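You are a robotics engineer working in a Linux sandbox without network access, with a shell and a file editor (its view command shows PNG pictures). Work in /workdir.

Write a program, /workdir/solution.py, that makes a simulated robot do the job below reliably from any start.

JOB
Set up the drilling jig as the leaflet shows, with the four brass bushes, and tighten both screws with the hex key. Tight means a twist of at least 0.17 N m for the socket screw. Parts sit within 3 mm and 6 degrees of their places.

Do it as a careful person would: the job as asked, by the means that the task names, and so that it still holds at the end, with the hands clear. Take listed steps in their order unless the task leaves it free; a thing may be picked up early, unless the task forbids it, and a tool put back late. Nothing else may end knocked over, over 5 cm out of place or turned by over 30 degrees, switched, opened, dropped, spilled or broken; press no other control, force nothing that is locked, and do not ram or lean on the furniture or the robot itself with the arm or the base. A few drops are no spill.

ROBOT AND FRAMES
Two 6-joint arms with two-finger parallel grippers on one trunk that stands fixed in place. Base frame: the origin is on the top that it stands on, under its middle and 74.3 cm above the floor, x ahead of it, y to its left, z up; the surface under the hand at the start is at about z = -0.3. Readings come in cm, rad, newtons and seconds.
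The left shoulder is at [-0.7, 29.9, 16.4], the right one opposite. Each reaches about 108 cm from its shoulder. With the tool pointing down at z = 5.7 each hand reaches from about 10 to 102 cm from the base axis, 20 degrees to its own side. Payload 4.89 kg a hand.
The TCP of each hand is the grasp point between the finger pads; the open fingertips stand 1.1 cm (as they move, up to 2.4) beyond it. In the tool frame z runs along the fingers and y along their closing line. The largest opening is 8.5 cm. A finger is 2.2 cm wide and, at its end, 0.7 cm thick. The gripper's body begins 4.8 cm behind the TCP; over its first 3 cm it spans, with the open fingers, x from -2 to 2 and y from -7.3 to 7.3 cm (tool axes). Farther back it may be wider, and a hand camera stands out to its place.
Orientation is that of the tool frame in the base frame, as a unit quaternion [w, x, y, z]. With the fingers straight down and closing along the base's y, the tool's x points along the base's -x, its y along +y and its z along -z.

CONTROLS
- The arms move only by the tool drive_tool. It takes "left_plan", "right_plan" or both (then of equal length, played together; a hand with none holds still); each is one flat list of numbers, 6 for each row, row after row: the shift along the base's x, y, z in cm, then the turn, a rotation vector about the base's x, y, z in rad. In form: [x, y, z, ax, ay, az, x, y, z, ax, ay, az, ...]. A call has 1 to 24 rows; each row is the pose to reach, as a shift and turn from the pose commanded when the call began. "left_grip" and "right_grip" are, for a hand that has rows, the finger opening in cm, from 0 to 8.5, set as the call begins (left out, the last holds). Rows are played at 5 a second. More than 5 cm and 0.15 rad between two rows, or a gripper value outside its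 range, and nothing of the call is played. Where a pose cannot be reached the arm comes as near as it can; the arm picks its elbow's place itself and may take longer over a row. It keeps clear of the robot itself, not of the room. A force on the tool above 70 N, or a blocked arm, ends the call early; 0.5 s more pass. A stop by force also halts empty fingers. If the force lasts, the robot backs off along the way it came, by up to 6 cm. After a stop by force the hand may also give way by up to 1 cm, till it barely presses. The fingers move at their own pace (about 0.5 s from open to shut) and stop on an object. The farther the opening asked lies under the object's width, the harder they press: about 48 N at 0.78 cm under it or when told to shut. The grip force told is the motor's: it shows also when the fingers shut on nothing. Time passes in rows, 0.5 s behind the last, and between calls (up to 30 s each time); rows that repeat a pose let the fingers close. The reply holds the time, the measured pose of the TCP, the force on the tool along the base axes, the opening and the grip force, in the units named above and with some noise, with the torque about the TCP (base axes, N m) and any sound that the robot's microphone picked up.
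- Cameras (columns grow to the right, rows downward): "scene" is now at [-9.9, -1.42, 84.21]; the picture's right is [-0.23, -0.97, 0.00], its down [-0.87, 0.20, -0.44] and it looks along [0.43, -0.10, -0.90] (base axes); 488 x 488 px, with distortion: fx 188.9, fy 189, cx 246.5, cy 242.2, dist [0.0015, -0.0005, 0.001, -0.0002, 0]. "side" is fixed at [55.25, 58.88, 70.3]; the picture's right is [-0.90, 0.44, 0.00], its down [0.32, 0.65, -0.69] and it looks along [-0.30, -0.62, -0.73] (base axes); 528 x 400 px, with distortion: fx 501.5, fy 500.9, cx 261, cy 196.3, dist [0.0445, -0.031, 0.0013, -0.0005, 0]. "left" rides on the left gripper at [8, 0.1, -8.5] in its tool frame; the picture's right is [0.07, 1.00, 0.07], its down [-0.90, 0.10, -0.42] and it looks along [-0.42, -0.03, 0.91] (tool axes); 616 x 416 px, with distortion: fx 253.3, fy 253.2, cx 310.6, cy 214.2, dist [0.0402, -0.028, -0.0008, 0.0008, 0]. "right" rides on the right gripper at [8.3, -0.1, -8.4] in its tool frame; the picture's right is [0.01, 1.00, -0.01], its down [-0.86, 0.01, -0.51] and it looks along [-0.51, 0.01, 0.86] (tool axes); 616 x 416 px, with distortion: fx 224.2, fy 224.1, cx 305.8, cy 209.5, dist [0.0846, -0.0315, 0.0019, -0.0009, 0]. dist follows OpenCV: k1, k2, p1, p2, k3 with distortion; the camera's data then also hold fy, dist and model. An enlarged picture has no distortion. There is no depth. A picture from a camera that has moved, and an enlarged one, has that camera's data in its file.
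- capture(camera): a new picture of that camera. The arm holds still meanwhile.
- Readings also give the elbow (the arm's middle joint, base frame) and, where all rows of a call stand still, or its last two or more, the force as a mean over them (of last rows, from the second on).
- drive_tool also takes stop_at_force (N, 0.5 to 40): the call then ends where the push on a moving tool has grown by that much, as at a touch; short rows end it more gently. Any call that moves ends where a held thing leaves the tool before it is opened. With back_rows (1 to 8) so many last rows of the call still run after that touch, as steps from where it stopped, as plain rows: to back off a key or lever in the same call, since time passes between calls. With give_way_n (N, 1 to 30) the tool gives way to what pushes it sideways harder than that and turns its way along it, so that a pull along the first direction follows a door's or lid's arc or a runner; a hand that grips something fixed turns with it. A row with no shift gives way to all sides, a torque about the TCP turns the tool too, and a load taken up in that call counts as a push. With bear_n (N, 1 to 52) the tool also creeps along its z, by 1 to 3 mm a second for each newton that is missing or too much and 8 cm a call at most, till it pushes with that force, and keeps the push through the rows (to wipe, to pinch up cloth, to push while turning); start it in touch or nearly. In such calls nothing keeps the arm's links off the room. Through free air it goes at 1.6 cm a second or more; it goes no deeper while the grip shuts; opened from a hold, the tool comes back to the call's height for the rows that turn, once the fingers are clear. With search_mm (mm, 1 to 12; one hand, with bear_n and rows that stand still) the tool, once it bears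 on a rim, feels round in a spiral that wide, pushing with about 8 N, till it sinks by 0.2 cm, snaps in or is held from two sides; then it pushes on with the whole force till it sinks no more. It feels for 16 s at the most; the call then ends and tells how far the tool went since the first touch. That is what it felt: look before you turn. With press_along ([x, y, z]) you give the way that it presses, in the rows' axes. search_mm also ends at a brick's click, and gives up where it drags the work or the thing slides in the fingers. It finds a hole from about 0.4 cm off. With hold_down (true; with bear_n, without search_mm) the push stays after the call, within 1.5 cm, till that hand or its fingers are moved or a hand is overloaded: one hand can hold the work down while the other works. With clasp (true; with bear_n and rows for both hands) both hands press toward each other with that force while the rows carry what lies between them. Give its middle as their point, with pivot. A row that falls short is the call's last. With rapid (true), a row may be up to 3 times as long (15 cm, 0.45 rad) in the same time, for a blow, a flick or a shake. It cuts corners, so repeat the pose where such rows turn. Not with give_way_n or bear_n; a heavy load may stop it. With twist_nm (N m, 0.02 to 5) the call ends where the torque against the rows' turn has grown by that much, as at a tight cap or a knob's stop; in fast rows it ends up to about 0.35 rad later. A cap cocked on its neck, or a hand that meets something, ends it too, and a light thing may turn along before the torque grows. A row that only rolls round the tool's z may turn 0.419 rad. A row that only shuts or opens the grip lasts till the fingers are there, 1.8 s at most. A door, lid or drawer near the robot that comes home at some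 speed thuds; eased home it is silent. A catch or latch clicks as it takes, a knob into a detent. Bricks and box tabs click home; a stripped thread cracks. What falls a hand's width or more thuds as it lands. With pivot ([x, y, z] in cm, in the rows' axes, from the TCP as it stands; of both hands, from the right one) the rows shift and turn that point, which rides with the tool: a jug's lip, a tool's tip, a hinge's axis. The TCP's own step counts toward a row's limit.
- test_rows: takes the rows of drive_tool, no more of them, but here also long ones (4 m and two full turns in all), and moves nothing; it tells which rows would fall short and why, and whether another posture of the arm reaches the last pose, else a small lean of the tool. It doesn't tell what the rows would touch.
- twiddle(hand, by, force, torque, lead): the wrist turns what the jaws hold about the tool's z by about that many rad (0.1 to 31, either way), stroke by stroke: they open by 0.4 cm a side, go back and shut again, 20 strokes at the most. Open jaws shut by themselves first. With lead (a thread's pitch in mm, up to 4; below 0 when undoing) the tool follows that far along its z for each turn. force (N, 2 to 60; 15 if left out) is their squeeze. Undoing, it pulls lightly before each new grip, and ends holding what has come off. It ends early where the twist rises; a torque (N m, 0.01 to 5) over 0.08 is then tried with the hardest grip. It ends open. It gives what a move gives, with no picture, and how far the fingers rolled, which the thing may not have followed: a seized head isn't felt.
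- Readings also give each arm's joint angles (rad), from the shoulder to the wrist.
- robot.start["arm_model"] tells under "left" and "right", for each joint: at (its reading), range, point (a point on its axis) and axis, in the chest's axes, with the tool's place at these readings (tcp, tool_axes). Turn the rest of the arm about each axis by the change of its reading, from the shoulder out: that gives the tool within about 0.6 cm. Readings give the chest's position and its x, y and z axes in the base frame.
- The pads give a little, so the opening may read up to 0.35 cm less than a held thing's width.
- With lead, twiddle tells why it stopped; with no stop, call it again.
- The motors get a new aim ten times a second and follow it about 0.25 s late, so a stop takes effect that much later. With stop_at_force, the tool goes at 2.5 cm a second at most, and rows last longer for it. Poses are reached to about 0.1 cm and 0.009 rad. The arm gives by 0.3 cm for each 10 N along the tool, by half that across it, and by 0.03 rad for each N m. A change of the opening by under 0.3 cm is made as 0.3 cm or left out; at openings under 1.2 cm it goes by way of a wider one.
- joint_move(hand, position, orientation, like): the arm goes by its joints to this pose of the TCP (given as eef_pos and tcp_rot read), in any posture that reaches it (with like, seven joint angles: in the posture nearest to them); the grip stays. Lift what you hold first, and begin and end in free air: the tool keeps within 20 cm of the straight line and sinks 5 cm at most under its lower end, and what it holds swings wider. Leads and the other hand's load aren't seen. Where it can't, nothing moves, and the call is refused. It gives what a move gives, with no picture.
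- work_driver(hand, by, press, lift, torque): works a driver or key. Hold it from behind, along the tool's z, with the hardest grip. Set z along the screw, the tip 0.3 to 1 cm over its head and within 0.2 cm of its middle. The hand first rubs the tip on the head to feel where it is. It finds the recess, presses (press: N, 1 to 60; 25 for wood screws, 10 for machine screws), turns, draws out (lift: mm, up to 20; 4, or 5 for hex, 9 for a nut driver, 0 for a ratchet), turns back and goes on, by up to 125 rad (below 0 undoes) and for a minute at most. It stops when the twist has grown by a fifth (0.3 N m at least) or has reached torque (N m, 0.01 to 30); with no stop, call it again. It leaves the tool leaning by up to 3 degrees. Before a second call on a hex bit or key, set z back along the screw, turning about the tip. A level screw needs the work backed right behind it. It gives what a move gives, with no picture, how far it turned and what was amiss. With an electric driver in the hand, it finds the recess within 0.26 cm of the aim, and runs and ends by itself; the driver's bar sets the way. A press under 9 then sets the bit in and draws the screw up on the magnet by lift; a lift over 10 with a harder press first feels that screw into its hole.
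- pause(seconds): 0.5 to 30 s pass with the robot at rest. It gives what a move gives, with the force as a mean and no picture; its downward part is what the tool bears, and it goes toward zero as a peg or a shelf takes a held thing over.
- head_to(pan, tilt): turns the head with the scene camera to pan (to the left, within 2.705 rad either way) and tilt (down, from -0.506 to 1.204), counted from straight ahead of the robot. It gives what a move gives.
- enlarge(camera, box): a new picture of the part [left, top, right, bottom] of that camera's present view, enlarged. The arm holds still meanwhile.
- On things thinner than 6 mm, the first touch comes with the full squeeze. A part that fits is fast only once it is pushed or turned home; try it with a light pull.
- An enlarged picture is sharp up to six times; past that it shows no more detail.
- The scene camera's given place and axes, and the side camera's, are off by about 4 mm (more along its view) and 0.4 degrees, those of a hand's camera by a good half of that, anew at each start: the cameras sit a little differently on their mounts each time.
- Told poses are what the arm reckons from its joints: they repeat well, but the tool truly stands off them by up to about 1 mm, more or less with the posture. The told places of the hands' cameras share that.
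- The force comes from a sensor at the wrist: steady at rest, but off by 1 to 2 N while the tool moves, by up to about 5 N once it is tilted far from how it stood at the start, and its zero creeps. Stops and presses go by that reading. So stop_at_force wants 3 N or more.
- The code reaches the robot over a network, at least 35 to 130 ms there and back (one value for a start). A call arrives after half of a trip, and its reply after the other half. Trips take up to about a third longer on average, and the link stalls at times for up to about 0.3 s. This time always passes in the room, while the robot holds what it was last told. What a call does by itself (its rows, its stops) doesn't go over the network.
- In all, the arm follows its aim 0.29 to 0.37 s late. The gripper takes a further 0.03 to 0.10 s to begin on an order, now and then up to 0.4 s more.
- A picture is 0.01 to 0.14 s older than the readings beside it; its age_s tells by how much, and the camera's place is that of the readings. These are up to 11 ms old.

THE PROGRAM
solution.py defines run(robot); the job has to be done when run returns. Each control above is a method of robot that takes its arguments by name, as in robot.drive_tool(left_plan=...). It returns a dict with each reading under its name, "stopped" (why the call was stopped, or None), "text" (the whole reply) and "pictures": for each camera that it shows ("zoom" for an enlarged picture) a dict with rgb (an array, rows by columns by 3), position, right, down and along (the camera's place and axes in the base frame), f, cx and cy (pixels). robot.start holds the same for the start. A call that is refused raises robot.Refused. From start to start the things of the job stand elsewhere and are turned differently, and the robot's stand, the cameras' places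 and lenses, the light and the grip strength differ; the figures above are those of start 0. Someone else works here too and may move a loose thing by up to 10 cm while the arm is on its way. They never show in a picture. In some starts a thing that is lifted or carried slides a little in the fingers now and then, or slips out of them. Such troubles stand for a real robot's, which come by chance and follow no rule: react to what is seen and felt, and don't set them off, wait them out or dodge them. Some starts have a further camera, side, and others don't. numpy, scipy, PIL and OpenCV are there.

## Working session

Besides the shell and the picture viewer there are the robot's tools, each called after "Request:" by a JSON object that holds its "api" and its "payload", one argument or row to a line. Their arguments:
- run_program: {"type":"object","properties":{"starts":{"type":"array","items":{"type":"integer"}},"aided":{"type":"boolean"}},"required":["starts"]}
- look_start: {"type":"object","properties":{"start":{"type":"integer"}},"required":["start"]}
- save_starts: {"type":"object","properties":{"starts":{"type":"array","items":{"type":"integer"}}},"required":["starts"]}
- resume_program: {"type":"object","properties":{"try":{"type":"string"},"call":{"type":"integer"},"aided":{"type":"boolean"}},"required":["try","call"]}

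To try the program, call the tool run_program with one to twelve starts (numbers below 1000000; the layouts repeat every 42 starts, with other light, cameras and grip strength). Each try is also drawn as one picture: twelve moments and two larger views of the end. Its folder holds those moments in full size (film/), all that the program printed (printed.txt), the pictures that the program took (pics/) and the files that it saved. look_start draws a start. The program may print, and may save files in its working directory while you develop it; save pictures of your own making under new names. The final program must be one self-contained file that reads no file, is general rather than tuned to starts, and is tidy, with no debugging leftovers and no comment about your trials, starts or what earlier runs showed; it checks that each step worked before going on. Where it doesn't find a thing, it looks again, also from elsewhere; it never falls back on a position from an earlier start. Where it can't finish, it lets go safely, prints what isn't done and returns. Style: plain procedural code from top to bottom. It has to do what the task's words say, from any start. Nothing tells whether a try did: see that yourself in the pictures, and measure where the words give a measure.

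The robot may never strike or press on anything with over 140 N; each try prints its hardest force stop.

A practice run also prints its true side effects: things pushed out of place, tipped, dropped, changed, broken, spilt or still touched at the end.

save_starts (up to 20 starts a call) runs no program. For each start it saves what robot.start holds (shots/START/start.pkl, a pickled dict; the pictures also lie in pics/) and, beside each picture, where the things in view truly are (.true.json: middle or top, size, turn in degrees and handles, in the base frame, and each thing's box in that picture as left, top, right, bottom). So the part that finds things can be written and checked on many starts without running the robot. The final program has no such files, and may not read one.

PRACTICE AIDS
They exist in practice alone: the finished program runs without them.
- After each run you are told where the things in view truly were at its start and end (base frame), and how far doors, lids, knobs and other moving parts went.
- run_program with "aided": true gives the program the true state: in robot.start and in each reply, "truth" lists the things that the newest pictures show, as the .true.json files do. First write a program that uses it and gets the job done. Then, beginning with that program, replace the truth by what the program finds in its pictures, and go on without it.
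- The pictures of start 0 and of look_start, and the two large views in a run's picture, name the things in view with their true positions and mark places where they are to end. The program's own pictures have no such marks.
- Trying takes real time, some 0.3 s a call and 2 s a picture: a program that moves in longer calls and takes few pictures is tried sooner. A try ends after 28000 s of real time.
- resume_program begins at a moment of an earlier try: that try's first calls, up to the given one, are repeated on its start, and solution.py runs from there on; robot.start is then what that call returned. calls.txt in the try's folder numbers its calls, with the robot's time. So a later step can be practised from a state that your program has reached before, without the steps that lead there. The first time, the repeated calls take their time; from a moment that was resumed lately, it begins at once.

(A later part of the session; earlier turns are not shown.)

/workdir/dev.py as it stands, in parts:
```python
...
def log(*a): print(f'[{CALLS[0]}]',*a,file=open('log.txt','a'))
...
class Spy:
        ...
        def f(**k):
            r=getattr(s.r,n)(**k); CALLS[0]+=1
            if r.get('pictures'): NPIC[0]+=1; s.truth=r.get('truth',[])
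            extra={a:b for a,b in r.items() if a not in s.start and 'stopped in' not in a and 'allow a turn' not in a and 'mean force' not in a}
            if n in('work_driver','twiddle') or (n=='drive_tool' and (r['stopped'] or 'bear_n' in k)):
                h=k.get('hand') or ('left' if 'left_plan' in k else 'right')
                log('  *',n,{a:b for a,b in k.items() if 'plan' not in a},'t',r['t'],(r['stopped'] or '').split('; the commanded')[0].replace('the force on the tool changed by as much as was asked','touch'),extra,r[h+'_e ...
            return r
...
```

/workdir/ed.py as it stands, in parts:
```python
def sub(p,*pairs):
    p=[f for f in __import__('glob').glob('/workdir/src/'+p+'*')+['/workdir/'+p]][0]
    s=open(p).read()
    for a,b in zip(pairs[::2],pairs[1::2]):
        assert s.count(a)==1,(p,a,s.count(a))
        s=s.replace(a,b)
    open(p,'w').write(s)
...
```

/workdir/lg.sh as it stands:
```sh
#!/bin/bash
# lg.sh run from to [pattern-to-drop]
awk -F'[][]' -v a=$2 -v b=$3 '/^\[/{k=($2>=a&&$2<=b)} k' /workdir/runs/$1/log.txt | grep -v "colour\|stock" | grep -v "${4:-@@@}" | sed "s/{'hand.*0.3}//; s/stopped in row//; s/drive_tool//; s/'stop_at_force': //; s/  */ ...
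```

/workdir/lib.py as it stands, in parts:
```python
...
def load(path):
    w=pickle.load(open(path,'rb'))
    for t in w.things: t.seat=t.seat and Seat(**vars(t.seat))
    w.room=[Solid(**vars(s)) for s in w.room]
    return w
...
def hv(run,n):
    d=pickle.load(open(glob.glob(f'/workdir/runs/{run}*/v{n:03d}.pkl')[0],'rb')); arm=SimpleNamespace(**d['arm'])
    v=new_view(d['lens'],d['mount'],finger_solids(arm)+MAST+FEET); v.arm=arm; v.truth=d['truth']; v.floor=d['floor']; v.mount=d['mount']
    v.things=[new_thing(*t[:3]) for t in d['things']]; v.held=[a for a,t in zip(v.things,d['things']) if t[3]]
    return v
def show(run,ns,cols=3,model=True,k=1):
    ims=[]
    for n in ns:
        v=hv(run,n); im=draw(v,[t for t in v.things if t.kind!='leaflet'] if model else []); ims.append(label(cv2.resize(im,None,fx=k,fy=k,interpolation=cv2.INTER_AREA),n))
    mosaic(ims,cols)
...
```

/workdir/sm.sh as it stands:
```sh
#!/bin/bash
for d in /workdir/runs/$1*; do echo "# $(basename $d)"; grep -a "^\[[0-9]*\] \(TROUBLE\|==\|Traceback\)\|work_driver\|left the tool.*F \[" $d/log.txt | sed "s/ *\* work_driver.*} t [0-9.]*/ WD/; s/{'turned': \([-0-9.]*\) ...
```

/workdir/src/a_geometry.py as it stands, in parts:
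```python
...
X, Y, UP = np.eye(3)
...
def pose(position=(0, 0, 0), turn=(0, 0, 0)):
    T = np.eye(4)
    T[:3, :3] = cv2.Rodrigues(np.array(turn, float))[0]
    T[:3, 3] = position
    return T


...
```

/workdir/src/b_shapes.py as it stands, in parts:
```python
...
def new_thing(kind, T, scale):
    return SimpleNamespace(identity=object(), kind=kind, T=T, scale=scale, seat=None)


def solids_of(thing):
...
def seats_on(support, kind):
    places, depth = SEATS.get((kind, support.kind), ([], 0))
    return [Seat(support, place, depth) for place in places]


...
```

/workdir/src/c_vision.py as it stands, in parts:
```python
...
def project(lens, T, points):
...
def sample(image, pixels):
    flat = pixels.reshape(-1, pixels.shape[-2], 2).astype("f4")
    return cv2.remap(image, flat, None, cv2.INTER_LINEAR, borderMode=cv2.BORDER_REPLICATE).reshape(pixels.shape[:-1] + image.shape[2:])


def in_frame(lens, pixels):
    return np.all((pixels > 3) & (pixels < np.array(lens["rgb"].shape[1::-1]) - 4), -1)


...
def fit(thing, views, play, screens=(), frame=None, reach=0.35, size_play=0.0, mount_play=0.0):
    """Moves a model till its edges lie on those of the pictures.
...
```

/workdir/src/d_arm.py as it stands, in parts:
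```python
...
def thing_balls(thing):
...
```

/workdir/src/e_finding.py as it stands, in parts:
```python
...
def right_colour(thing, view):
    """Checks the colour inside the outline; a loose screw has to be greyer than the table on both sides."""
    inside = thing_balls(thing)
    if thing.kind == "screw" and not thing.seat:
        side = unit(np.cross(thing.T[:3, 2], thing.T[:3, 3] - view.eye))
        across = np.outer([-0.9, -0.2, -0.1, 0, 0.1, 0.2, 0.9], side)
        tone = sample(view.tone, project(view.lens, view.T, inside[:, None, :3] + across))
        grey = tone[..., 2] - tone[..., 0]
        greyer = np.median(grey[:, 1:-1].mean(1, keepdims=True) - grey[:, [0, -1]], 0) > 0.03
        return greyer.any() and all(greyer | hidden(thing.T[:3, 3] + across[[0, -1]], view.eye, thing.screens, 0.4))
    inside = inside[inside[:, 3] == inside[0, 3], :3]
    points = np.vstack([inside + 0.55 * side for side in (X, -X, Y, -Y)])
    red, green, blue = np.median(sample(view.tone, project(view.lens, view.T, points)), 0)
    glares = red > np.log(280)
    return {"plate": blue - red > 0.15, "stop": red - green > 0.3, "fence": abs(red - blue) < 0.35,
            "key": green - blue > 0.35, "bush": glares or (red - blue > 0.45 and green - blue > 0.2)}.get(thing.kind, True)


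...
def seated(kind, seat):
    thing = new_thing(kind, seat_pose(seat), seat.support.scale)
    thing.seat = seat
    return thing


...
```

```bash
cd /workdir && cat dev.py ed.py lib.py kt.py exp/e21.py
```

```text
# ======== development wrapper (not part of the final program)
import pickle, time, traceback
np.set_printoptions(suppress=True,precision=2,linewidth=220)
G=globals(); NPIC=[0]; CALLS=[0]; W=[None]
def brief(a):
    if isinstance(a,SimpleNamespace):
        if hasattr(a,'kind'): return f"<{a.kind} {a.T[:3,3]} yaw {np.degrees(np.arctan2(a.T[1,0],a.T[0,0])):.1f} tilt {np.degrees(np.arccos(np.clip(a.T[2,2],-1,1))):.1f}"+(f" m{a.match:.2f} s{a.seen:.2f}" if hasattr(a,'match') else '')+">"
        return f'plan({a.arm.hand} {a.cost:.2f} {a.total:.2f} zin{a.held[2,:3]})' if hasattr(a,'total') else getattr(a,'hand','')
    if isinstance(a,Seat): return f"seat({a.support.kind},{seat_pose(a)[:3,3]})"
    if isinstance(a,(list,tuple)): return '['+' '.join(brief(x) for x in a[:4])+']'
    if isinstance(a,np.ndarray): return f"{a[:3,3]}z{a[:3,2]}" if a.shape==(4,4) else str(a) if a.size<8 else 'arr'
    if isinstance(a,float): return f'{a:.2f}'
    return '' if isinstance(a,dict) else str(a)[:40]
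def log(*a): print(f'[{CALLS[0]}]',*a,file=open('log.txt','a'))
def traced(name):
    if name not in G: return
    f=G[name]
    def g(*a,**k):
        try: r=f(*a,**k)
        except Trouble as e: log(name,*[brief(x) for x in a],'TROUBLE',str(e)[:200]); raise
        log(name,*[brief(x) for x in a],'->',brief(r)); return r
    g.__name__=name; G[name]=g
class Spy:
    def __init__(s,r): s.r=r; s.start=r.start; s.Refused=r.Refused; s.truth=[]
    def __getattr__(s,n):
        def f(**k):
            r=getattr(s.r,n)(**k); CALLS[0]+=1
            if r.get('pictures'): NPIC[0]+=1; s.truth=r.get('truth',[])
            extra={a:b for a,b in r.items() if a not in s.start and 'stopped in' not in a and 'allow a turn' not in a and 'mean force' not in a}
            if n in('work_driver','twiddle') or (n=='drive_tool' and (r['stopped'] or 'bear_n' in k)):
                h=k.get('hand') or ('left' if 'left_plan' in k else 'right')
                log('  *',n,{a:b for a,b in k.items() if 'plan' not in a},'t',r['t'],(r['stopped'] or '').split('; the commanded')[0].replace('the force on the tool changed by as much as was asked','touch'),extra,r[h+'_eef_pos'],'F',r[h+'_contact_force'],'M',r[h+'_torque'],r[h+'_opening'])
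            return r
        return f
def overlay(view,things,name):
    im=view.rgb.copy()
    for t in things:
        p,_=outline(t,view.eye,.1)
        for u in project(view.lens,view.T,apply(t.T,p*t.scale)): cv2.circle(im,(int(round(u[0])),int(round(u[1]))),0,(0,255,0),-1)
    cv2.imwrite(f'v{CALLS[0]:03d}_{name}.png',im[...,::-1])
def save_world(world,name):
    d=dict(vars(world)); d['robot']=None; o=d.get('overview')
    if o: d['overview']=SimpleNamespace(**{k:v for k,v in vars(o).items() if k not in('tone','slopes')})
    P=pickle.Pickler(open(name+'.pkl','wb')); P.dispatch_table={Solid:lambda s:(SimpleNamespace,(),s._asdict()),Seat:lambda s:(SimpleNamespace,(),s._asdict())}; P.dump(SimpleNamespace(**d))
def load_world(robot,path):
    w=pickle.load(open(path,'rb')); w.robot=robot; read(w,robot.start)
    for t in w.things: t.seat=t.seat and Seat(**vars(t.seat))
    w.room=[Solid(**vars(s)) for s in w.room]
    for a in w.arms: a.aim=a.T; a.trail=getattr(a,'trail',[])
    return w
_hv=hand_view
def hand_view(world,arm,*a,**k):
    v=_hv(world,arm,*a,**k)
    pickle.dump(dict(lens=v.lens,mount=arm.mount,arm={k:getattr(arm,k) for k in('hand','T','opening')},things=[(t.kind,t.T,t.scale,t is arm.held) for t in world.things],floor=world.floor,truth=world.robot.truth),open(f'v{CALLS[0]:03d}.pkl','wb'))
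    return v
_cg=choose_grasp
def choose_grasp(*a):
    r=_cg(*a)
    if traceback.extract_stack()[-2].name=='pick': log('  grasp',brief(a[1]),brief(r))
    return r
for n in 'find look_at search_by_hand forget pick measure_grip put tighten install halfway_seat free_hand'.split(): traced(n)
_run=run; _persist=persist
def persist(world,step,*a):
    save_world(world,f'w{CALLS[0]}'); log('==',step.__name__,*[x for x in a if isinstance(x,str)]); return _persist(world,step,*a)
def run2(robot): _run(Spy(robot))
def run(robot):
    try: run2(robot)
    except Exception: log(traceback.format_exc()); print("CRASH")
def resume(robot):
    best=None
    import glob
    for p in glob.glob('/workdir/runs/*/w*.pkl'):
        if p.split('/')[-2][:3] not in RUNS: continue
        w=pickle.load(open(p,'rb'))
        d=sum(norm(a.T[:3,3]-robot.start[a.hand+'_eef_pos']) for a in w.arms)
        if not best or d<best[0]: best=d,p
    CALLS[0]=int(best[1].split('/w')[-1][:-4]); log('resume',best)
    return load_world(robot,best[1])
def sub(p,*pairs):
    p=[f for f in __import__('glob').glob('/workdir/src/'+p+'*')+['/workdir/'+p]][0]
    s=open(p).read()
    for a,b in zip(pairs[::2],pairs[1::2]):
        assert s.count(a)==1,(p,a,s.count(a))
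        s=s.replace(a,b)
    open(p,'w').write(s)
def redef(name,new):
    import glob,re
    for p in glob.glob('/workdir/src/*.py'):
        s=open(p).read(); m=re.search(r'^def '+name+r'\(.*?(\n\n\n|\Z)',s,re.S|re.M)
        if m: open(p,'w').write(s[:m.start()]+(new.strip('\n')+('\n\n\n' if m.group(1) else '\n') if new else '')+s[m.end():]); return
    raise KeyError(name)
import glob,pickle,time,json,sys,os
for _f in sorted(glob.glob('/workdir/src/*.py')): exec(compile(open(_f).read(),_f,'exec'))
np.set_printoptions(suppress=True,precision=2,linewidth=200)
def truth(s):
    out={}
    for f in sorted(glob.glob(f'/workdir/shots/{s}/pics/*.true.json')):
        for t in json.load(open(f))['things']: out[(t['name'],*t['centre'])]=t
    return list(out.values())
def mosaic(ims,n,path='/workdir/pics/a.png'):
    h=max(i.shape[0] for i in ims); w=max(i.shape[1] for i in ims)
    M=np.zeros((h*((len(ims)+n-1)//n),w*n,3),'u1')
    for k,i in enumerate(ims): M[k//n*h:k//n*h+i.shape[0],k%n*w:k%n*w+i.shape[1]]=i
    cv2.imwrite(path,M[...,::-1])
def label(im,s):
    im=np.ascontiguousarray(im); cv2.putText(im,str(s),(3,14),0,.5,(255,255,0),1); return im
def draw(view,things,im=None,col=(0,255,0),k=1):
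    im=cv2.resize(view.rgb,None,fx=k,fy=k,interpolation=cv2.INTER_CUBIC) if im is None else im
    for t in things:
        p,_=outline(t,view.eye,.08)
        for u in project(view.lens,view.T,apply(t.T,p*t.scale)): cv2.circle(im,tuple(int(round((a+.5)*k-.5)) for a in u),0,col,-1)
    return im
def stitched(d,f=1000):
    p=d['wide'][0]; T=camera_pose(p); yc=(p['position']-p['along']*p['position'][2]/p['along'][2])[1]
    L=dict(position=p['position'],right=p['right'],down=p['down'],along=p['along'],f=f,cx=0,cy=0)
    uv=project(L,T,[[x,yc+y,0] for x in (-6,60) for y in (-62,62)]); lo,hi=np.maximum(uv.min(0),-1100),np.minimum(uv.max(0),1100); L['cx'],L['cy']=-lo; W,H=(hi-lo).astype(int)
    u,v=np.meshgrid(np.arange(W),np.arange(H)); P=apply(T,np.dstack([(u-L['cx'])/f,(v-L['cy'])/f,1+0*u]))
    im=sample(p['rgb'],project(p,T,P))
    for t in d['tiles']:
        px=project(t,camera_pose(t),P); m=in_frame(t,px); im[m]=sample(t['rgb'],px)[m]
    L['rgb']=im; return L,np.array([28,yc,0])
NAMES={'jig fence':'fence','side stop':'stop','bush plate':'plate','socket screw':'screw','bush holder':'holder','leaflet':'leaflet','hex key':'key','brass bush':'bush'}
def load(path):
    w=pickle.load(open(path,'rb'))
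    for t in w.things: t.seat=t.seat and Seat(**vars(t.seat))
    w.room=[Solid(**vars(s)) for s in w.room]
    return w
def log(*a): print(*a)
exec(open('/workdir/dev.py').read().split('def brief')[1].split('def log')[0].join(['def brief','']))
def hv(run,n):
    d=pickle.load(open(glob.glob(f'/workdir/runs/{run}*/v{n:03d}.pkl')[0],'rb')); arm=SimpleNamespace(**d['arm'])
    v=new_view(d['lens'],d['mount'],finger_solids(arm)+MAST+FEET); v.arm=arm; v.truth=d['truth']; v.floor=d['floor']; v.mount=d['mount']
    v.things=[new_thing(*t[:3]) for t in d['things']]; v.held=[a for a,t in zip(v.things,d['things']) if t[3]]
    return v
def show(run,ns,cols=3,model=True,k=1):
    ims=[]
    for n in ns:
        v=hv(run,n); im=draw(v,[t for t in v.things if t.kind!='leaflet'] if model else []); ims.append(label(cv2.resize(im,None,fx=k,fy=k,interpolation=cv2.INTER_AREA),n))
    mosaic(ims,cols)
def why(world,arm,T,balls,spare=()):
    q=joints_for(arm.hand,T)
    if np.isnan(q).any(): return 'ik'
    T,ends=arm_links(arm.hand,q)
    links=np.concatenate([np.linspace(ends[:,k,0],ends[:,k,1],n,axis=1) for k,n in enumerate(LINK_BALLS)],1)
    c=np.concatenate([links,balls[:,:3]@T[:,:3,:3].transpose(0,2,1)+T[:,None,:3,3]],1)
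    r=np.r_[np.repeat(LINK_RADII,LINK_BALLS),balls[:,3]]; link=np.repeat(np.arange(9),[*LINK_BALLS,len(balls)])
    G={t.kind:gaps_to(solids_of(t),c,r) for t in world.things if t not in spare}
    G.update(room=gaps_to(world.room,c,r),floor=c[...,2]-r-world.floor,feet=np.where(link>=3,gaps_to(FEET,c,r)-BODY_GAP,9),mast=gaps_to(MAST+[HEAD],c,r)-BODY_GAP,parked=gaps_to(arm_solids(HANDS[arm.hand=='left'],PARKED),c,r)-BODY_GAP)
    return ' '.join(f'{k}:{g.min():.2f}(L{link[g.argmin()]} r{r[g.argmin()]})' for k,g in G.items() if g.min()<.05) or 'ok %.2f'%clearance(world,arm,q,balls,spare,True)[0]
from lib import *
run,kind,a,b=sys.argv[1:5]
for f in sorted(glob.glob(f'runs/{run}/v*.pkl')):
    n=int(f.split('/v')[-1][:-4])
    if int(a)<=n<=int(b):
        d=pickle.load(open(f,'rb')); A=d['arm']['T']
        c=[t for t in d['truth'] if NAMES.get(t['name'])==kind]
        if c: t=min(c,key=lambda t:norm(t['centre']-A[:3,3])); print(n,t['centre'],t['yaw'],t['tilt'],'in tool',apply(inv(A),t['centre']),'tool tilt %.1f'%np.degrees(np.arccos(-A[2,2])),d['arm']['opening'])
RUNS=['031']
def run2(robot):
    robot=Spy(robot); world=resume(robot)
    plate=[t for t in world.things if t.kind=='plate'][0]
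    for seat in seats_on(plate, "key"):
        persist(world, tighten, seat)
    persist(world, put_key_back)
    for seat in seats_on(plate, "bush"):
        persist(world, install, "bush", seat)
    print(persist(world, check_over, plate))
    persist(world, park, *world.arms)
```

```bash
cd /workdir && ls runs | tail -12; ./sm.sh 036_start9; ./lg.sh 036_start9 560 720 "measure_grip\|off\|gap" | head -70
```

```text
036_start11
036_start12
036_start13
036_start2
036_start5
036_start6
036_start7
036_start8
036_start9
037_start11
038_start2
039_start2
# 036_start9
15: get_bearings;49: fence;83: stop;144: plate;171: screw;193: ! the screw can't be brought to its place as it is hel;196: SLIP;196: ! the held thing left the tool; the commanded pose is;235: screw;290: ! the screw does not go in;351: tighten;383: WD 9.791;408: WD TIGHT 6.51;418: tighten;441: WD 9.966;466: WD TIGHT 8.378;476: put_key_back;504: stop;504: bush;531: bush;558: bush;585: bush;616: check_over;631: stop;631: bush;631: bush;631: bush;635: bush;635: check_over;650: stop;650: bush;650: bush;753: ! no bush is to be seen;805: bush;805: bush;805: check_over;820: stop;820: bush;820: bush;850: bush;850: bush;850: check_over;865: free_hand;866: park;

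[563] inspect <bush [ 23.51 -12.27 3.42] yaw -108.5 tilt 0.0 m0.83 s0.85> 0.28
[569] pick <bush [ 23.53 -12.23 8.48] yaw -108.5 tilt 0.2 m0.88 s0.89> [seat(plate,[30.3 16.46 3.79])] -> left
[581] * {6} t 1035.9 10 (left hand): touch {} [30.46, 16.2, 6.67] F [0.5, 0.7, 0.2] M [-0.11, 0.04, 0.03] 1.6
[585] confirm <bush [30.3 16.43 3.81] yaw -85.3 tilt 0.0 m0.80 s1.00> [-0.09 0.03 0.01 0. 0. 0. ]
[585] put left seat(plate,[30.39 16.4 3.8 ]) -> None
[585] install bush seat(plate,[30.39 16.4 3.8 ]) -> <bush [30.3 16.43 3.81] yaw -85.3 tilt 0.0 m0.88 s0.89>
[585] == install bush
[585] grasp <bush [ 22.21 -16.09 3.42] yaw -108.5 tilt 0.0 m0.88 s0.88> plan(left 0.37 0.74 zin[ 0. 0. -1.])
[590] inspect <bush [ 22.16 -16.14 3.41] yaw -108.6 tilt 0.0 m0.83 s0.93> 0.28
[596] pick <bush [ 22.23 -16.15 8.53] yaw -108.6 tilt 0.5 m0.88 s0.88> [seat(plate,[31.33 4.97 3.8 ])] -> left
[612] * {6} t 1077.9 10 (left hand): touch {} [31.16, 5.03, 6.51] F [0.1, 0.4, 0.8] M [-0.05, 0.04, -0.01] 1.56
[616] confirm <bush [31.13 5.02 3.86] yaw -85.3 tilt 0.0 m0.84 s0.93> [ 0.03 -0.04 0.01 0. 0. 0. ]
[616] put left seat(plate,[31.09 5.06 3.84]) -> None
[616] install bush seat(plate,[31.09 5.06 3.84]) -> <bush [31.13 5.02 3.86] yaw -85.3 tilt 0.0 m0.88 s0.88>
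[616] == check_over
[618] look_at <stop [25.47 18.4 1.83] yaw -85.5 tilt 0.0 m0.97 s1.00> 16 -> left
[619] confirm <stop [25.37 18.48 1.87] yaw -85.2 tilt 0.0 m0.91 s0.84> [-0.03 0.06 -0.02 0. 0. 0.01]
[621] look_at <bush [30.58 13.7 3.77] yaw -85.2 tilt 0.0 m0.83 s0.80> 16 -> left
[622] confirm <bush [30.43 13.75 3.84] yaw -85.3 tilt 0.0 m0.92 s0.73> [ 0.05 -0.01 -0.01 0. 0. 0. ]
[624] look_at <bush [31.03 7.74 3.81] yaw -85.2 tilt 0.0 m0.79 s0.76> 16 -> left
[625] confirm <bush [30.89 7.75 3.82] yaw -85.3 tilt 0.0 m0.91 s0.76> [ 0.02 -0.04 -0.02 0. 0. 0. ]
[627] look_at <bush [30.3 16.43 3.81] yaw -85.3 tilt 0.0 m0.88 s0.89> 16 -> left
[628] confirm <bush [30.24 16.52 3.82] yaw -85.3 tilt 0.0 m0.93 s0.71> [ 0.08 0.03 -0.02 0. 0. 0. ]
[628] forget <bush [30.3 16.43 3.81] yaw -85.3 tilt 0.0 m0.88 s0.89> -> None
[630] look_at <bush [31.13 5.02 3.86] yaw -85.3 tilt 0.0 m0.88 s0.88> 16 -> left
[631] confirm <bush [31.18 5.04 3.87] yaw -85.3 tilt 0.0 m0.89 s0.91> [ 0.09 -0.01 0.02 0. 0. 0. ]
[631] == install stop
[631] install stop seat(jig,[25.4 18.42 1.89]) -> <stop [25.37 18.48 1.87] yaw -85.2 tilt 0.0 m0.97 s1.00>
[631] == install bush
[631] install bush seat(plate,[30.38 13.76 3.84]) -> <bush [30.43 13.75 3.84] yaw -85.3 tilt 0.0 m0.83 s0.80>
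[631] == install bush
[631] install bush seat(plate,[30.87 7.79 3.84]) -> <bush [30.89 7.75 3.82] yaw -85.3 tilt 0.0 m0.79 s0.76>
[631] == install bush
[634] find bush [16.08 11.48 -0.19] [26 26] -> <bush [30.31 16.52 3.86] yaw -85.3 tilt 0.0 m0.78 s0.95>
[635] find bush [30.31 16.52 3.86] [3 3] -> <bush [30.31 16.52 3.86] yaw -85.3 tilt 0.0 m0.72 s0.94>
[635] search_by_hand bush 5 -> <bush [30.31 16.52 3.86] yaw -85.3 tilt 0.0 m0.72 s0.94>
[635] install bush seat(plate,[30.16 16.49 3.84]) -> <bush [30.31 16.52 3.86] yaw -85.3 tilt 0.0 m0.72 s0.94>
[635] == install bush
[635] install bush seat(plate,[31.09 5.06 3.84]) -> <bush [31.18 5.04 3.87] yaw -85.3 tilt 0.0 m0.88 s0.88>
[635] == check_over
[637] look_at <stop [25.37 18.48 1.87] yaw -85.2 tilt 0.0 m0.97 s1.00> 16 -> left
[638] confirm <stop [25.4 18.31 1.86] yaw -85.2 tilt 0.0 m0.99 s0.77> [ 0.01 -0.1 -0.03 0. 0. 0.01]
[640] look_at <bush [30.43 13.75 3.84] yaw -85.3 tilt 0.0 m0.83 s0.80> 16 -> left
[641] confirm <bush [30.54 13.73 3.85] yaw -85.3 tilt 0.0 m0.82 s0.80> [ 0.16 -0.03 0.01 0. 0. 0. ]
[643] look_at <bush [30.89 7.75 3.82] yaw -85.3 tilt 0.0 m0.79 s0.76> 16 -> left
[644] confirm <bush [30.96 7.64 3.84] yaw -85.3 tilt 0.0 m0.80 s0.85> [ 0.1 -0.15 0. 0. 0. 0. ]
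[644] forget <bush [30.89 7.75 3.82] yaw -85.3 tilt 0.0 m0.79 s0.76> -> None
[646] look_at <bush [30.31 16.52 3.86] yaw -85.3 tilt 0.0 m0.72 s0.94> 16 -> left
[647] confirm <bush [30.23 16.38 3.83] yaw -85.3 tilt 0.0 m0.97 s0.76> [ 0.07 -0.11 -0.01 0. 0. 0. ]
[649] look_at <bush [31.18 5.04 3.87] yaw -85.3 tilt 0.0 m0.88 s0.88> 16 -> left
[650] confirm <bush [31.19 4.92 3.86] yaw -85.3 tilt 0.0 m0.83 s0.82> [ 0.1 -0.13 0.01 0. 0. 0. ]
[650] == install stop
[650] install stop seat(jig,[25.4 18.42 1.89]) -> <stop [25.4 18.31 1.86] yaw -85.2 tilt 0.0 m0.97 s1.00>
[650] == install bush
[650] install bush seat(plate,[30.38 13.76 3.84]) -> <bush [30.54 13.73 3.85] yaw -85.3 tilt 0.0 m0.83 s0.80>
[650] == install bush
[653] find bush [15.27 6.57 -0.19] [26 26] -> <bush [30.4 5.68 4.96] yaw 57.3 tilt 0.0 m0.66 s1.00>
[654] find bush [30.4 5.68 4.96] [3 3] -> None
[657] find bush [37.25 -3.29 -0.19] [26 26] -> <bush [30.84 7.71 3.83] yaw -85.3 tilt 0.0 m0.73 s0.75>
[658] find bush [30.84 7.71 3.83] [3 3] -> None
[665] find bush [14.21 56.93 -0.19] [26 26] -> None
[672] find bush [ 3.38 -12.99 -0.19] [26 26] -> <bush [ 21.88 -12.71 4.17] yaw 162.0 tilt 90.0 m0.64 s0.41>
[673] find bush [ 21.88 -12.71 4.17] [3 3] -> None
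[678] find bush [38.37 33.99 -0.19] [26 26] -> <bush [31.08 7.64 3.88] yaw -85.3 tilt 0.0 m0.71 s0.53>
[679] find bush [31.08 7.64 3.88] [3 3] -> None
[679] search_by_hand bush 5 TROUBLE no bush is to be seen
[681] look_at <holder [ 29.35 -12.07 1.33] yaw -108.6 tilt 0.0 m0.76 s1.00> 24 -> left
[685] look_at <holder [ 29.46 -12.2 1.33] yaw -108.4 tilt 0.0 m0.76 s1.00> 24 -> left
[692] find bush [ 8.31 60.03 -0.19] [26 26] -> None
[697] find bush [ 5.8 -14.38 -0.19] [26 26] -> None
```

```bash
cd /workdir && cat > t.py <<'E'
from lib import *
show('036_start9',[628,644,658,679,622,641],3,False,.7)
for n in [628,644,658,679,622,641]:
    v=hv('036_start9',n)
    pl=[t for t in v.things if t.kind=='plate'][0]
    for s in seats_on(pl,'bush'):
        t=seated('bush',s)
        if in_frame(v.lens,project(v.lens,v.T,t.T[:3,3])):
            inside=thing_balls(t); inside = inside[inside[:, 3] == inside[0, 3], :3]
            points = np.vstack([inside + 0.55 * side for side in (X, -X, Y, -Y)])
            c=np.median(sample(v.tone, project(v.lens, v.T, points)), 0)
            print(n,s.place,np.exp(c)-40,c[0]-c[2],c[1]-c[2])
E
python3 t.py
```

```text
628 (-2.95, -1.7, 0.65) [56.63 46.47 18.15] 0.507926 0.39677477
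628 (-5.65, -1.7, 0.65) [60.5  48.64 22.17] 0.48028994 0.35480356
644 (2.95, -1.7, 0.65) [67.86 61.71 34.32] 0.37248564 0.31373262
644 (5.65, -1.7, 0.65) [65.12 66.73 41.65] 0.25258446 0.26783848
658 (-2.95, -1.7, 0.65) [83.17 77.42 41.62] 0.4114027 0.3636427
658 (2.95, -1.7, 0.65) [81.77 63.61 32.91] 0.5128155 0.35131264
658 (-5.65, -1.7, 0.65) [82.32 77.79 42.58] 0.39290905 0.35515404
658 (5.65, -1.7, 0.65) [90.16 64.3  30.66] 0.6108217 0.38932228
679 (-2.95, -1.7, 0.65) [155.17 126.65  88.47] 0.41818762 0.26020765
679 (2.95, -1.7, 0.65) [115.49 106.39  63.39] 0.4080162 0.34773016
679 (5.65, -1.7, 0.65) [110.42 103.99  54.82] 0.46143532 0.4177332
622 (-2.95, -1.7, 0.65) [99.99 89.26 47.21] 0.47323608 0.3935032
622 (-5.65, -1.7, 0.65) [96.9  88.29 48.06] 0.44128704 0.37630796
641 (-2.95, -1.7, 0.65) [102.92  74.61  34.38] 0.653142 0.43235397
641 (2.95, -1.7, 0.65) [61.14 61.59 36.63] 0.27754307 0.28197145
641 (-5.65, -1.7, 0.65) [177.63 143.45  66.67] 0.7130475 0.54219294
```

View /workdir/pics/a.png

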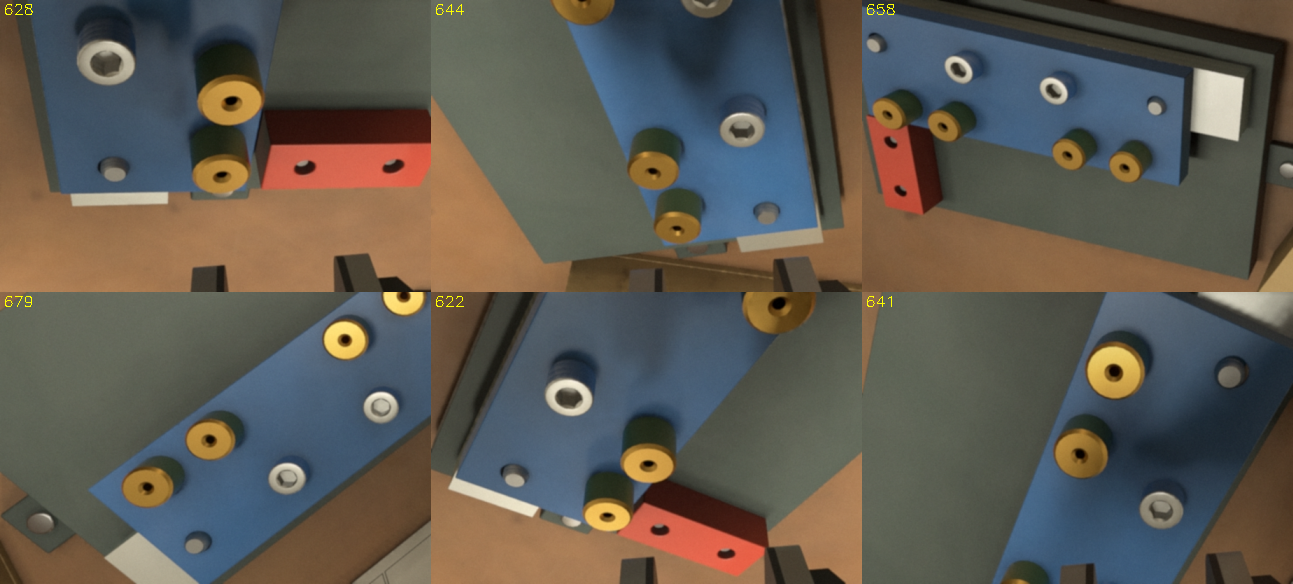

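```bash
cd /workdir && cat > t.py <<'E'
from lib import *
import random
from multiprocessing import Pool
fs=[f for r in ('031','032','033','034','035','036') for f in glob.glob(f'runs/{r}*/v*.pkl')]
random.seed(1); random.shuffle(fs)
def one(f):
    run,n=f.split('/')[1],int(f.split('/v')[-1][:-4]); v=hv(run,n); out=[]
    for t in v.truth:
        if 'bush' in t['name'] and t['name'] not in('bush plate','bush holder') and t['tilt']<5:
            th=new_thing('bush',pose(t['centre']),v.things[-1].scale)
            scr=[s for o in v.things if o.kind in('key','leaflet') or o in v.held for s in solids_of(o)]
            th=fit(th,[v],[.1,.1,.05,0,0,0],scr,reach=.2)
            if th.seen<.7 or th.match<.5: continue
            inside=thing_balls(th); inside = inside[inside[:, 3] == inside[0, 3], :3]
            r=[]
            for up in (0,.6):
                points = np.vstack([inside + 0.55 * side+up*UP for side in (X, -X, Y, -Y)])
                c=np.median(sample(v.tone, project(v.lens, v.T, points)), 0); r+=[np.exp(c[0])-40,c[0]-c[2],c[1]-c[2]]
            out.append((t['name'],run,n,r))
    return out
R=sum(Pool(os.cpu_count()).map(one,fs[:700]),[])
pickle.dump(R,open('/tmp/R.pkl','wb'))
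for nm in set(r[0] for r in R):
    a=np.array([r[3] for r in R if r[0]==nm]); print(nm,len(a)); print(np.percentile(a,[0,.5,2,10,50,90,98,99.5,100],axis=0))
E
nproc; time python3 t.py
```

```text
2
black bush 293
[[ 10.24  -0.07  -0.07  15.3   -0.12  -0.09]
 [ 14.73  -0.07  -0.06  16.64  -0.11  -0.09]
 [ 15.52  -0.07  -0.05  17.11  -0.11  -0.09]
 [ 23.33  -0.03  -0.04  26.82  -0.07  -0.08]
 [ 34.     0.08   0.03  63.62  -0.02  -0.02]
 [ 88.74   0.24   0.14 101.96   0.16   0.09]
 [119.09   0.31   0.2  122.69   0.25   0.16]
 [143.1    0.35   0.23 145.63   0.3    0.19]
 [147.09   0.38   0.27 147.46   0.36   0.2 ]]
brass bush 436
[[ 49.62   0.04  -0.01  56.32   0.    -0.01]
 [ 57.39   0.05   0.02  67.68   0.02   0.  ]
 [ 69.42   0.07   0.05  78.73   0.04   0.02]
 [ 85.13   0.46   0.37  94.77   0.42   0.33]
 [138.37   0.77   0.56 155.     0.71   0.52]
 [220.52   0.94   0.66 237.62   0.81   0.62]
 [244.47   1.06   0.79 252.1    0.89   0.66]
 [248.76   1.15   0.89 254.27   0.96   0.69]
 [253.24   1.18   0.93 254.63   1.08   0.86]]
real	0m15.791s
user	0m27.994s
sys	0m1.938s
```

```bash
cd /workdir && cat > t.py <<'E'
from lib import *
R=pickle.load(open('/tmp/R.pkl','rb'))
for r in sorted(R,key=lambda r:r[3][4]):
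    if r[0]=='brass bush' and r[3][4]<.5 and r[3][3]<245: print(r[1],r[2],np.array(r[3]))
print()
for r in sorted(R,key=lambda r:r[3][4]):
    if r[0]=='black bush' and r[3][4]>.24: print(r[1],r[2],np.array(r[3]))
E
python3 t.py
```

```text
034_start4 575 [224.81   0.07   0.04 239.1    0.     0.01]
034_start4 702 [230.1    0.05   0.04 242.6    0.01   0.02]
034_start4 575 [237.76   0.04   0.04 237.5    0.04   0.04]
034_start4 668 [240.58   0.07   0.06 243.96   0.05   0.05]
036_start9 831 [229.11   0.06  -0.01 239.39   0.06  -0.01]
034_start4 702 [235.47   0.09   0.07 239.76   0.06   0.06]
036_start9 355 [217.68   0.1    0.02 226.68   0.06   0.  ]
036_start9 355 [222.62   0.07   0.01 224.31   0.07   0.  ]
036_start9 831 [213.13   0.09   0.02 239.57   0.08   0.01]
036_start12 752 [227.92   0.15   0.05 236.64   0.08   0.01]
036_start6 210 [215.29   0.17   0.12 238.75   0.11   0.08]
036_start6 210 [234.08   0.14   0.12 240.15   0.14   0.12]
035_start4 459 [232.33   0.2    0.17 230.23   0.22   0.18]
035_start4 469 [224.11   0.21   0.18 223.05   0.24   0.2 ]
036_start9 355 [199.55   0.34   0.21 219.95   0.29   0.2 ]
034_start4 557 [237.92   0.35   0.29 242.73   0.31   0.25]
031_start4 324 [197.46   0.55   0.42 234.16   0.36   0.3 ]
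031_start4 324 [195.01   0.54   0.4  231.13   0.39   0.32]
031_start4 513 [199.8    0.61   0.46 234.52   0.4    0.33]
035_start4 469 [183.23   0.47   0.37 209.51   0.4    0.33]
031_start3 753 [175.88   0.59   0.42 225.97   0.41   0.31]
034_start4 668 [224.28   0.49   0.39 235.12   0.41   0.34]
031_start3 1080 [167.42   0.59   0.42 218.12   0.41   0.32]
031_start3 389 [175.63   0.6    0.42 231.32   0.41   0.32]
031_start4 461 [201.98   0.63   0.48 237.58   0.41   0.35]
031_start3 1118 [174.48   0.59   0.42 227.14   0.41   0.32]
031_start4 528 [192.89   0.63   0.47 227.55   0.42   0.34]
034_start4 593 [226.33   0.51   0.4  242.99   0.42   0.35]
031_start4 29 [104.11   0.82   0.59 114.32   0.42   0.26]
031_start4 513 [197.53   0.63   0.47 232.99   0.43   0.35]
034_start4 633 [235.4    0.46   0.38 242.64   0.43   0.36]
031_start4 528 [192.85   0.61   0.46 228.74   0.43   0.35]
031_start4 324 [190.56   0.55   0.43 229.53   0.43   0.35]
034_start4 575 [223.17   0.47   0.39 227.95   0.45   0.37]
034_start4 649 [233.1    0.49   0.4  238.62   0.45   0.37]
031_start3 753 [184.07   0.62   0.44 225.37   0.46   0.35]
035_start4 459 [184.54   0.48   0.39 221.52   0.46   0.36]
031_start3 1080 [179.1    0.61   0.45 217.23   0.46   0.35]
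031_start4 461 [201.91   0.67   0.5  238.01   0.46   0.38]
036_start12 752 [229.54   0.55   0.39 231.52   0.48   0.33]
031_start4 513 [194.72   0.59   0.46 229.18   0.48   0.39]
031_start3 389 [183.25   0.65   0.47 231.33   0.48   0.37]
031_start2 263 [230.87   0.46   0.43 232.13   0.49   0.45]
031_start4 528 [185.61   0.62   0.48 227.33   0.49   0.4 ]
031_start3 173 [118.58   0.84   0.48 126.53   0.49   0.29]
034_start4 702 [227.9    0.48   0.4  228.31   0.49   0.41]
031_start4 461 [194.96   0.61   0.48 234.6    0.5    0.4 ]
031_start3 1118 [186.22   0.64   0.46 222.09   0.5    0.38]

036_start5 233 [30.97  0.09  0.05 60.33  0.24  0.16]
036_start5 233 [26.68  0.3   0.21 58.3   0.25  0.17]
036_start7 277 [27.66  0.32  0.24 38.55  0.25  0.2 ]
036_start9 831 [67.53  0.23  0.11 81.67  0.25  0.14]
031_start4 44 [40.51  0.2   0.12 80.49  0.26  0.18]
031_start4 44 [39.95  0.28  0.16 76.99  0.28  0.2 ]
031_start3 173 [32.69  0.29  0.11 60.62  0.32  0.13]
036_start11 460 [37.01  0.38  0.22 71.05  0.36  0.18]
```

```bash
cd /workdir && python3 - <<'E'
from ed import *
sub('e_','inside + 0.55 * side for side','inside + 0.55 * side + 0.6 * UP for side','np.log(280)','np.log(260)','red - blue > 0.45 and green - blue > 0.2)','red - blue > 0.38 and green - blue > 0.21)')
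E
./sm.sh 036_start12;  W=200 ./lg.sh 036_start12 130 330 "measure_grip" | head -70
```

```text
# 036_start12
15: get_bearings;45: fence;72: stop;101: plate;130: screw;135: ! there is no way to grasp the screw;156: SLIP;156: ! the held thing left the tool; the commanded pose is;203: ! the screw is not seen in its place;213: ! the screw is not where it was seen;240: ! there is no way to grasp the screw;241: screw;245: ! the screw is not where it was seen;325: tighten;357: WD NOREC 4.241;382: WD 0.541;407: WD 5.812;432: WD NOREC 0.0;455: WD NOREC 0.0;478: WD NOREC 0.0;501: WD NOREC 0.0;524: WD NOREC 0.0;526: ! the screw does not come tight;530: SLIP;530: ! the held thing left the tool; the commanded pose is;589: ! the key is not seen in its place;646: WD NOREC 0.0;669: WD NOREC 0.0;692: WD NOREC 0.0;712: ! the key lies askew in the fingers;740: ! the key is not seen in its place;780: WD NOREC 0.0;800: ! the key lies askew in the fingers;860: WD NOREC 0.0;885: WD NOREC 0.0;905: ! the key lies askew in the fingers;965: WD NOREC 0.0;988: WD NOREC 0.0;1011: WD NOREC 0.0;1034: WD NOREC 0.0;1057: ! the key lies askew in the fingers;1057: free_hand;1085: ! the key is not seen in its place;1087: park;

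[130] confirm <plate [33.13 -3.52 3.33] yaw -94.2 tilt 0.0 m0.98 s0.95> [ 0.02 0.06 -0.08 0. 0. -0. ]
[130] put right seat(jig,[33.1 -3.58 3.41]) -> None
[130] install plate seat(jig,[33.1 -3.58 3.41]) -> <plate [33.13 -3.52 3.33] yaw -94.2 tilt 0.0 m0.98 s1.00>
[130] == install screw
[130] grasp <screw [ 39.31 -14.94 -0.01] yaw 46.8 tilt 84.2 m0.44 s1.00> plan(right 0.89 3.15 zin[ 0.85 -0. -0.52])
[134] find screw [ 39.31 -14.94 -0.01] [12 12] [<screw [ 39.31 -14.94 -0.01] yaw 46.8 tilt 84.2 m0.44 s1.00>] -> <screw [ 39.13 -14.65 -0. ] yaw -141.1 tilt 84.2 m0.66 s1.00>
[134] find screw [ 20.89 -10.66 -0. ] [12 12] [<screw [ 20.89 -10.66 -0. ] yaw -126.7 tilt 84.2 m0.55 s1.00>] -> <screw [ 20.63 -10.53 -0. ] yaw -118.1 tilt 84.2 m0.57 s0.75>
[135] inspect <screw [ 39.11 -14.59 0.01] yaw -145.9 tilt 84.2 m0.58 s1.00> 0.47
[135] grasp <screw [ 39.11 -14.59 0.01] yaw -145.9 tilt 84.2 m0.44 s1.00> None
[135] pick <screw [ 39.11 -14.59 0.01] yaw -145.9 tilt 84.2 m0.44 s1.00> [seat(plate,[34.5 -1.4 4.34])] TROUBLE there is no way to grasp the screw
[135] install screw seat(plate,[34.5 -1.4 3.03]) TROUBLE there is no way to grasp the screw
[135] TROUBLE there is no way to grasp the screw
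[136] free_hand -> None
[138] look_at <screw [ 39.11 -14.59 0.01] yaw -145.9 tilt 84.2 m0.44 s1.00> -> right
[139] find screw [ 20.73 -10.61 -0. ] [12 12] [<screw [ 20.73 -10.61 -0. ] yaw -126.7 tilt 84.2 m0.55 s1.00>] -> <screw [ 20.31 -10.43 -0. ] yaw -117.3 tilt 84.2 m0.55 s0.90>
[140] inspect <screw [ 39.12 -14.56 0.02] yaw -146.3 tilt 84.2 m0.51 s1.00> 0.37
[140] halfway_seat <screw [ 39.12 -14.56 0.02] yaw -146.3 tilt 84.2 m0.44 s1.00> [seat(plate,[34.5 -1.4 4.34])] inf -> seat(table,[16. 16.64 -0. ])
[140] grasp <screw [ 39.12 -14.56 0.02] yaw -146.3 tilt 84.2 m0.44 s1.00> plan(right 1.48 1.55 zin[1. 0. 0.05])
[145] inspect <screw [ 39.11 -14.53 0.02] yaw -144.6 tilt 84.2 m0.65 s1.00> 0.53
[149] * {4} t 217.2 5 (right hand): touch {} [40.62, -13.43, 2.05] F [0.3, 0.3, 0.6] M [0.0, 0.04, 0.01] 2.16
[149] deeper -0.08738504976791672
[152] pick <screw [ 39.09 -14.59 4.01] yaw -144.5 tilt 82.9 m0.44 s1.00> [seat(table,[16. 16.64 0.6 ])] -> right
[156] * {} t 233.2 24 (right hand): the held thing left the tool {'heard': 'thud'} [20.32, 15.88, 11.68] F [0.3, 0.2, -0.7] M [-0.03, 0.04, 0.02] 0.0
[156] put right seat(table,[16. 16.64 -0. ]) TROUBLE 24 (right hand): the held thing left the tool; the commanded pose is now the measured one
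[156] install screw seat(plate,[34.5 -1.4 3.03]) TROUBLE 24 (right hand): the held thing left the tool; the commanded pose is now the measured one
[156] TROUBLE 24 (right hand): the held thing left the tool; the commanded pose is now the measured one
[157] forget <screw [22.41 15.75 9.87] yaw -1.1 tilt 77.2 m0.44 s1.00> -> None
[157] free_hand -> None
[160] find screw [22.33 13.97 -0.02] [26 26] -> <screw [20.38 10.35 -0. ] yaw -21.2 tilt 84.2 m0.59 s1.00>
[161] find screw [20.38 10.35 -0. ] [3 3] -> <screw [26.22 7.16 1.91] yaw 174.2 tilt 84.2 m0.48 s0.67>
[161] search_by_hand screw 5 -> <screw [26.22 7.16 1.91] yaw 174.2 tilt 84.2 m0.48 s0.67>
[163] look_at <screw [26.22 7.16 1.91] yaw 174.2 tilt 84.2 m0.48 s0.67> -> right
[164] find screw [ 20.31 -10.43 -0. ] [12 12] [<screw [ 20.31 -10.43 -0. ] yaw -117.3 tilt 84.2 m0.55 s1.00>] -> <screw [ 20.32 -10.51 -0. ] yaw -127.1 tilt 84.2 m0.50 s1.00>
[164] find screw [26.22 7.16 1.91] [12 12] [<screw [26.22 7.16 1.91] yaw 174.2 tilt 84.2 m0.48 s0.67>] -> <screw [20.43 10.44 0. ] yaw -23.0 tilt 84.2 m0.79 s1.00>
[165] inspect <screw [20.42 10.45 0.01] yaw -23.4 tilt 84.2 m0.61 s1.00> 0.50
[165] grasp <screw [20.42 10.45 0.01] yaw -23.4 tilt 84.2 m0.48 s0.67> plan(right 1.35 3.61 zin[ 0.85 0. -0.52])
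[172] inspect <screw [20.42 10.46 0.01] yaw -23.4 tilt 84.2 m0.53 s1.00> 0.46
[176] * {4} t 264.1 4 (right hand): touch {} [22.42, 9.62, 2.11] F [0.1, -1.0, 1.0] M [0.12, -0.01, -0.08] 2.67
[176] deeper -0.2525463898790701
[179] pick <screw [20.6 10.28 3.11] yaw -23.6 tilt 76.0 m0.48 s0.67> [seat(plate,[34.5 -1.4 4.34])] -> right
[187] off [ 0.02 0.04 -3.22 -0.82 -0.25 -0. ] <plate [33.16 -3.41 3.33] yaw -94.3 tilt 0.0 m0.94 s0.44>
[190] off [-0.01 -0.01 -2.09 0.08 0.34 -0. ] <plate [33.14 -3.41 3.33] yaw -94.4 tilt 0.0 m0.98 s0.40>
[193] * {6} t 287.7 4 (right hand): touch {} [35.59, -3.38, 8.7] F [-0.5, -1.0, -0.3] M [0.18, -0.03, -0.17] 1.27
[193] gap 1.7698588871223722
[194] * {'bear_n': 12, 'search_mm': 3, 'press_along': [0, 0, -1]} t 305.0 {'the right tool went since the first touch': [-0.11, -0.28, -0.14]} [35.51, -3.66, 8.45] F [3.4, -1.3, 7.9] M [0.29, -0.17, -
[195] * {10} t 306.2 3 (right hand): touch {} [35.43, -3.62, 8.4] F [-0.6, -0.9, -0.1] M [0.17, -0.05, -0.19] 1.27
[195] gap 1.4738636988938172
[196] * {'bear_n': 12, 'search_mm': 3, 'press_along': [0, 0, -1]} t 321.0 5 (right hand): it sank and bears again, or is held from two sides {'the right tool went since the first touch': [-0.02, 0.03,
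[197] * {10} t 322.3 4 (right hand): touch {} [35.36, -3.55, 7.62] F [-0.5, -0.9, -0.7] M [0.16, -0.02, -0.16] 1.27
[197] gap 0.7000575205938713
[198] * {'bear_n': 12, 'search_mm': 3, 'press_along': [0, 0, -1]} t 328.5 5 (right hand): it sank and bears again, or is held from two sides {'the right tool went since the first touch': [-0.24, 0.42,
[199] gap end -0.5961026417211079
[203] confirm <screw [34.53 -1.29 3.02] yaw -94.4 tilt 0.0 m0.35 s0.57> [ 0.01 -0. -0.01 0. 0. 0. ]
[203] forget <screw [34.04 -1.07 3.74] yaw 117.9 tilt 0.4 m0.48 s0.67> -> None
[203] put right seat(plate,[34.52 -1.29 3.03]) TROUBLE the screw is not seen in its place
[203] install screw seat(plate,[34.52 -1.29 3.03]) TROUBLE the screw is not seen in its place
[203] TROUBLE the screw is not seen in its place
[204] free_hand -> None
[207] find screw [40.72 -8.61 -0.02] [26 26] -> <screw [34.58 -1.29 3.02] yaw -94.4 tilt 0.0 m0.45 s0.92>
[208] find screw [34.58 -1.29 3.02] [3 3] -> <screw [35.38 -2.85 4.45] yaw 119.2 tilt 84.2 m0.66 s1.00>
[208] search_by_hand screw 5 -> <screw [35.38 -2.85 4.45] yaw 119.2 tilt 84.2 m0.66 s1.00>
[208] grasp <screw [35.38 -2.85 4.45] yaw 119.2 tilt 84.2 m0.66 s1.00> plan(right 1.71 2.70 zin[ 0.66 0. -0.75])
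[212] find screw [35.38 -2.85 4.45] [12 12] [<screw [35.38 -2.85 4.45] yaw 119.2 tilt 84.2 m0.66 s1.00>] -> <screw [34.45 -1.3 3. ] yaw -94.4 tilt 0.0 m0.56 s0.62>
[213] inspect <screw [34.45 -1.32 3. ] yaw -94.4 tilt 0.0 m0.38 s0.57> -0.37
[213] forget <screw [34.45 -1.3 3. ] yaw -94.4 tilt 0.0 m0.66 s1.00> -> None
[213] pick <screw [34.45 -1.3 3. ] yaw -94.4 tilt 0.0 m0.66 s1.00> [seat(plate,[34.52 -1.29 4.34])] TROUBLE the screw is not where it was seen
[213] install screw seat(plate,[34.52 -1.29 3.03]) TROUBLE the screw is not where it was seen
[213] TROUBLE the screw is not where it was seen
[214] free_hand -> None
[219] find screw [40.98 4.34 -0.02] [26 26] -> <screw [34.64 -1.27 3.01] yaw -94.4 tilt 0.0 m0.56 s0.69>
```

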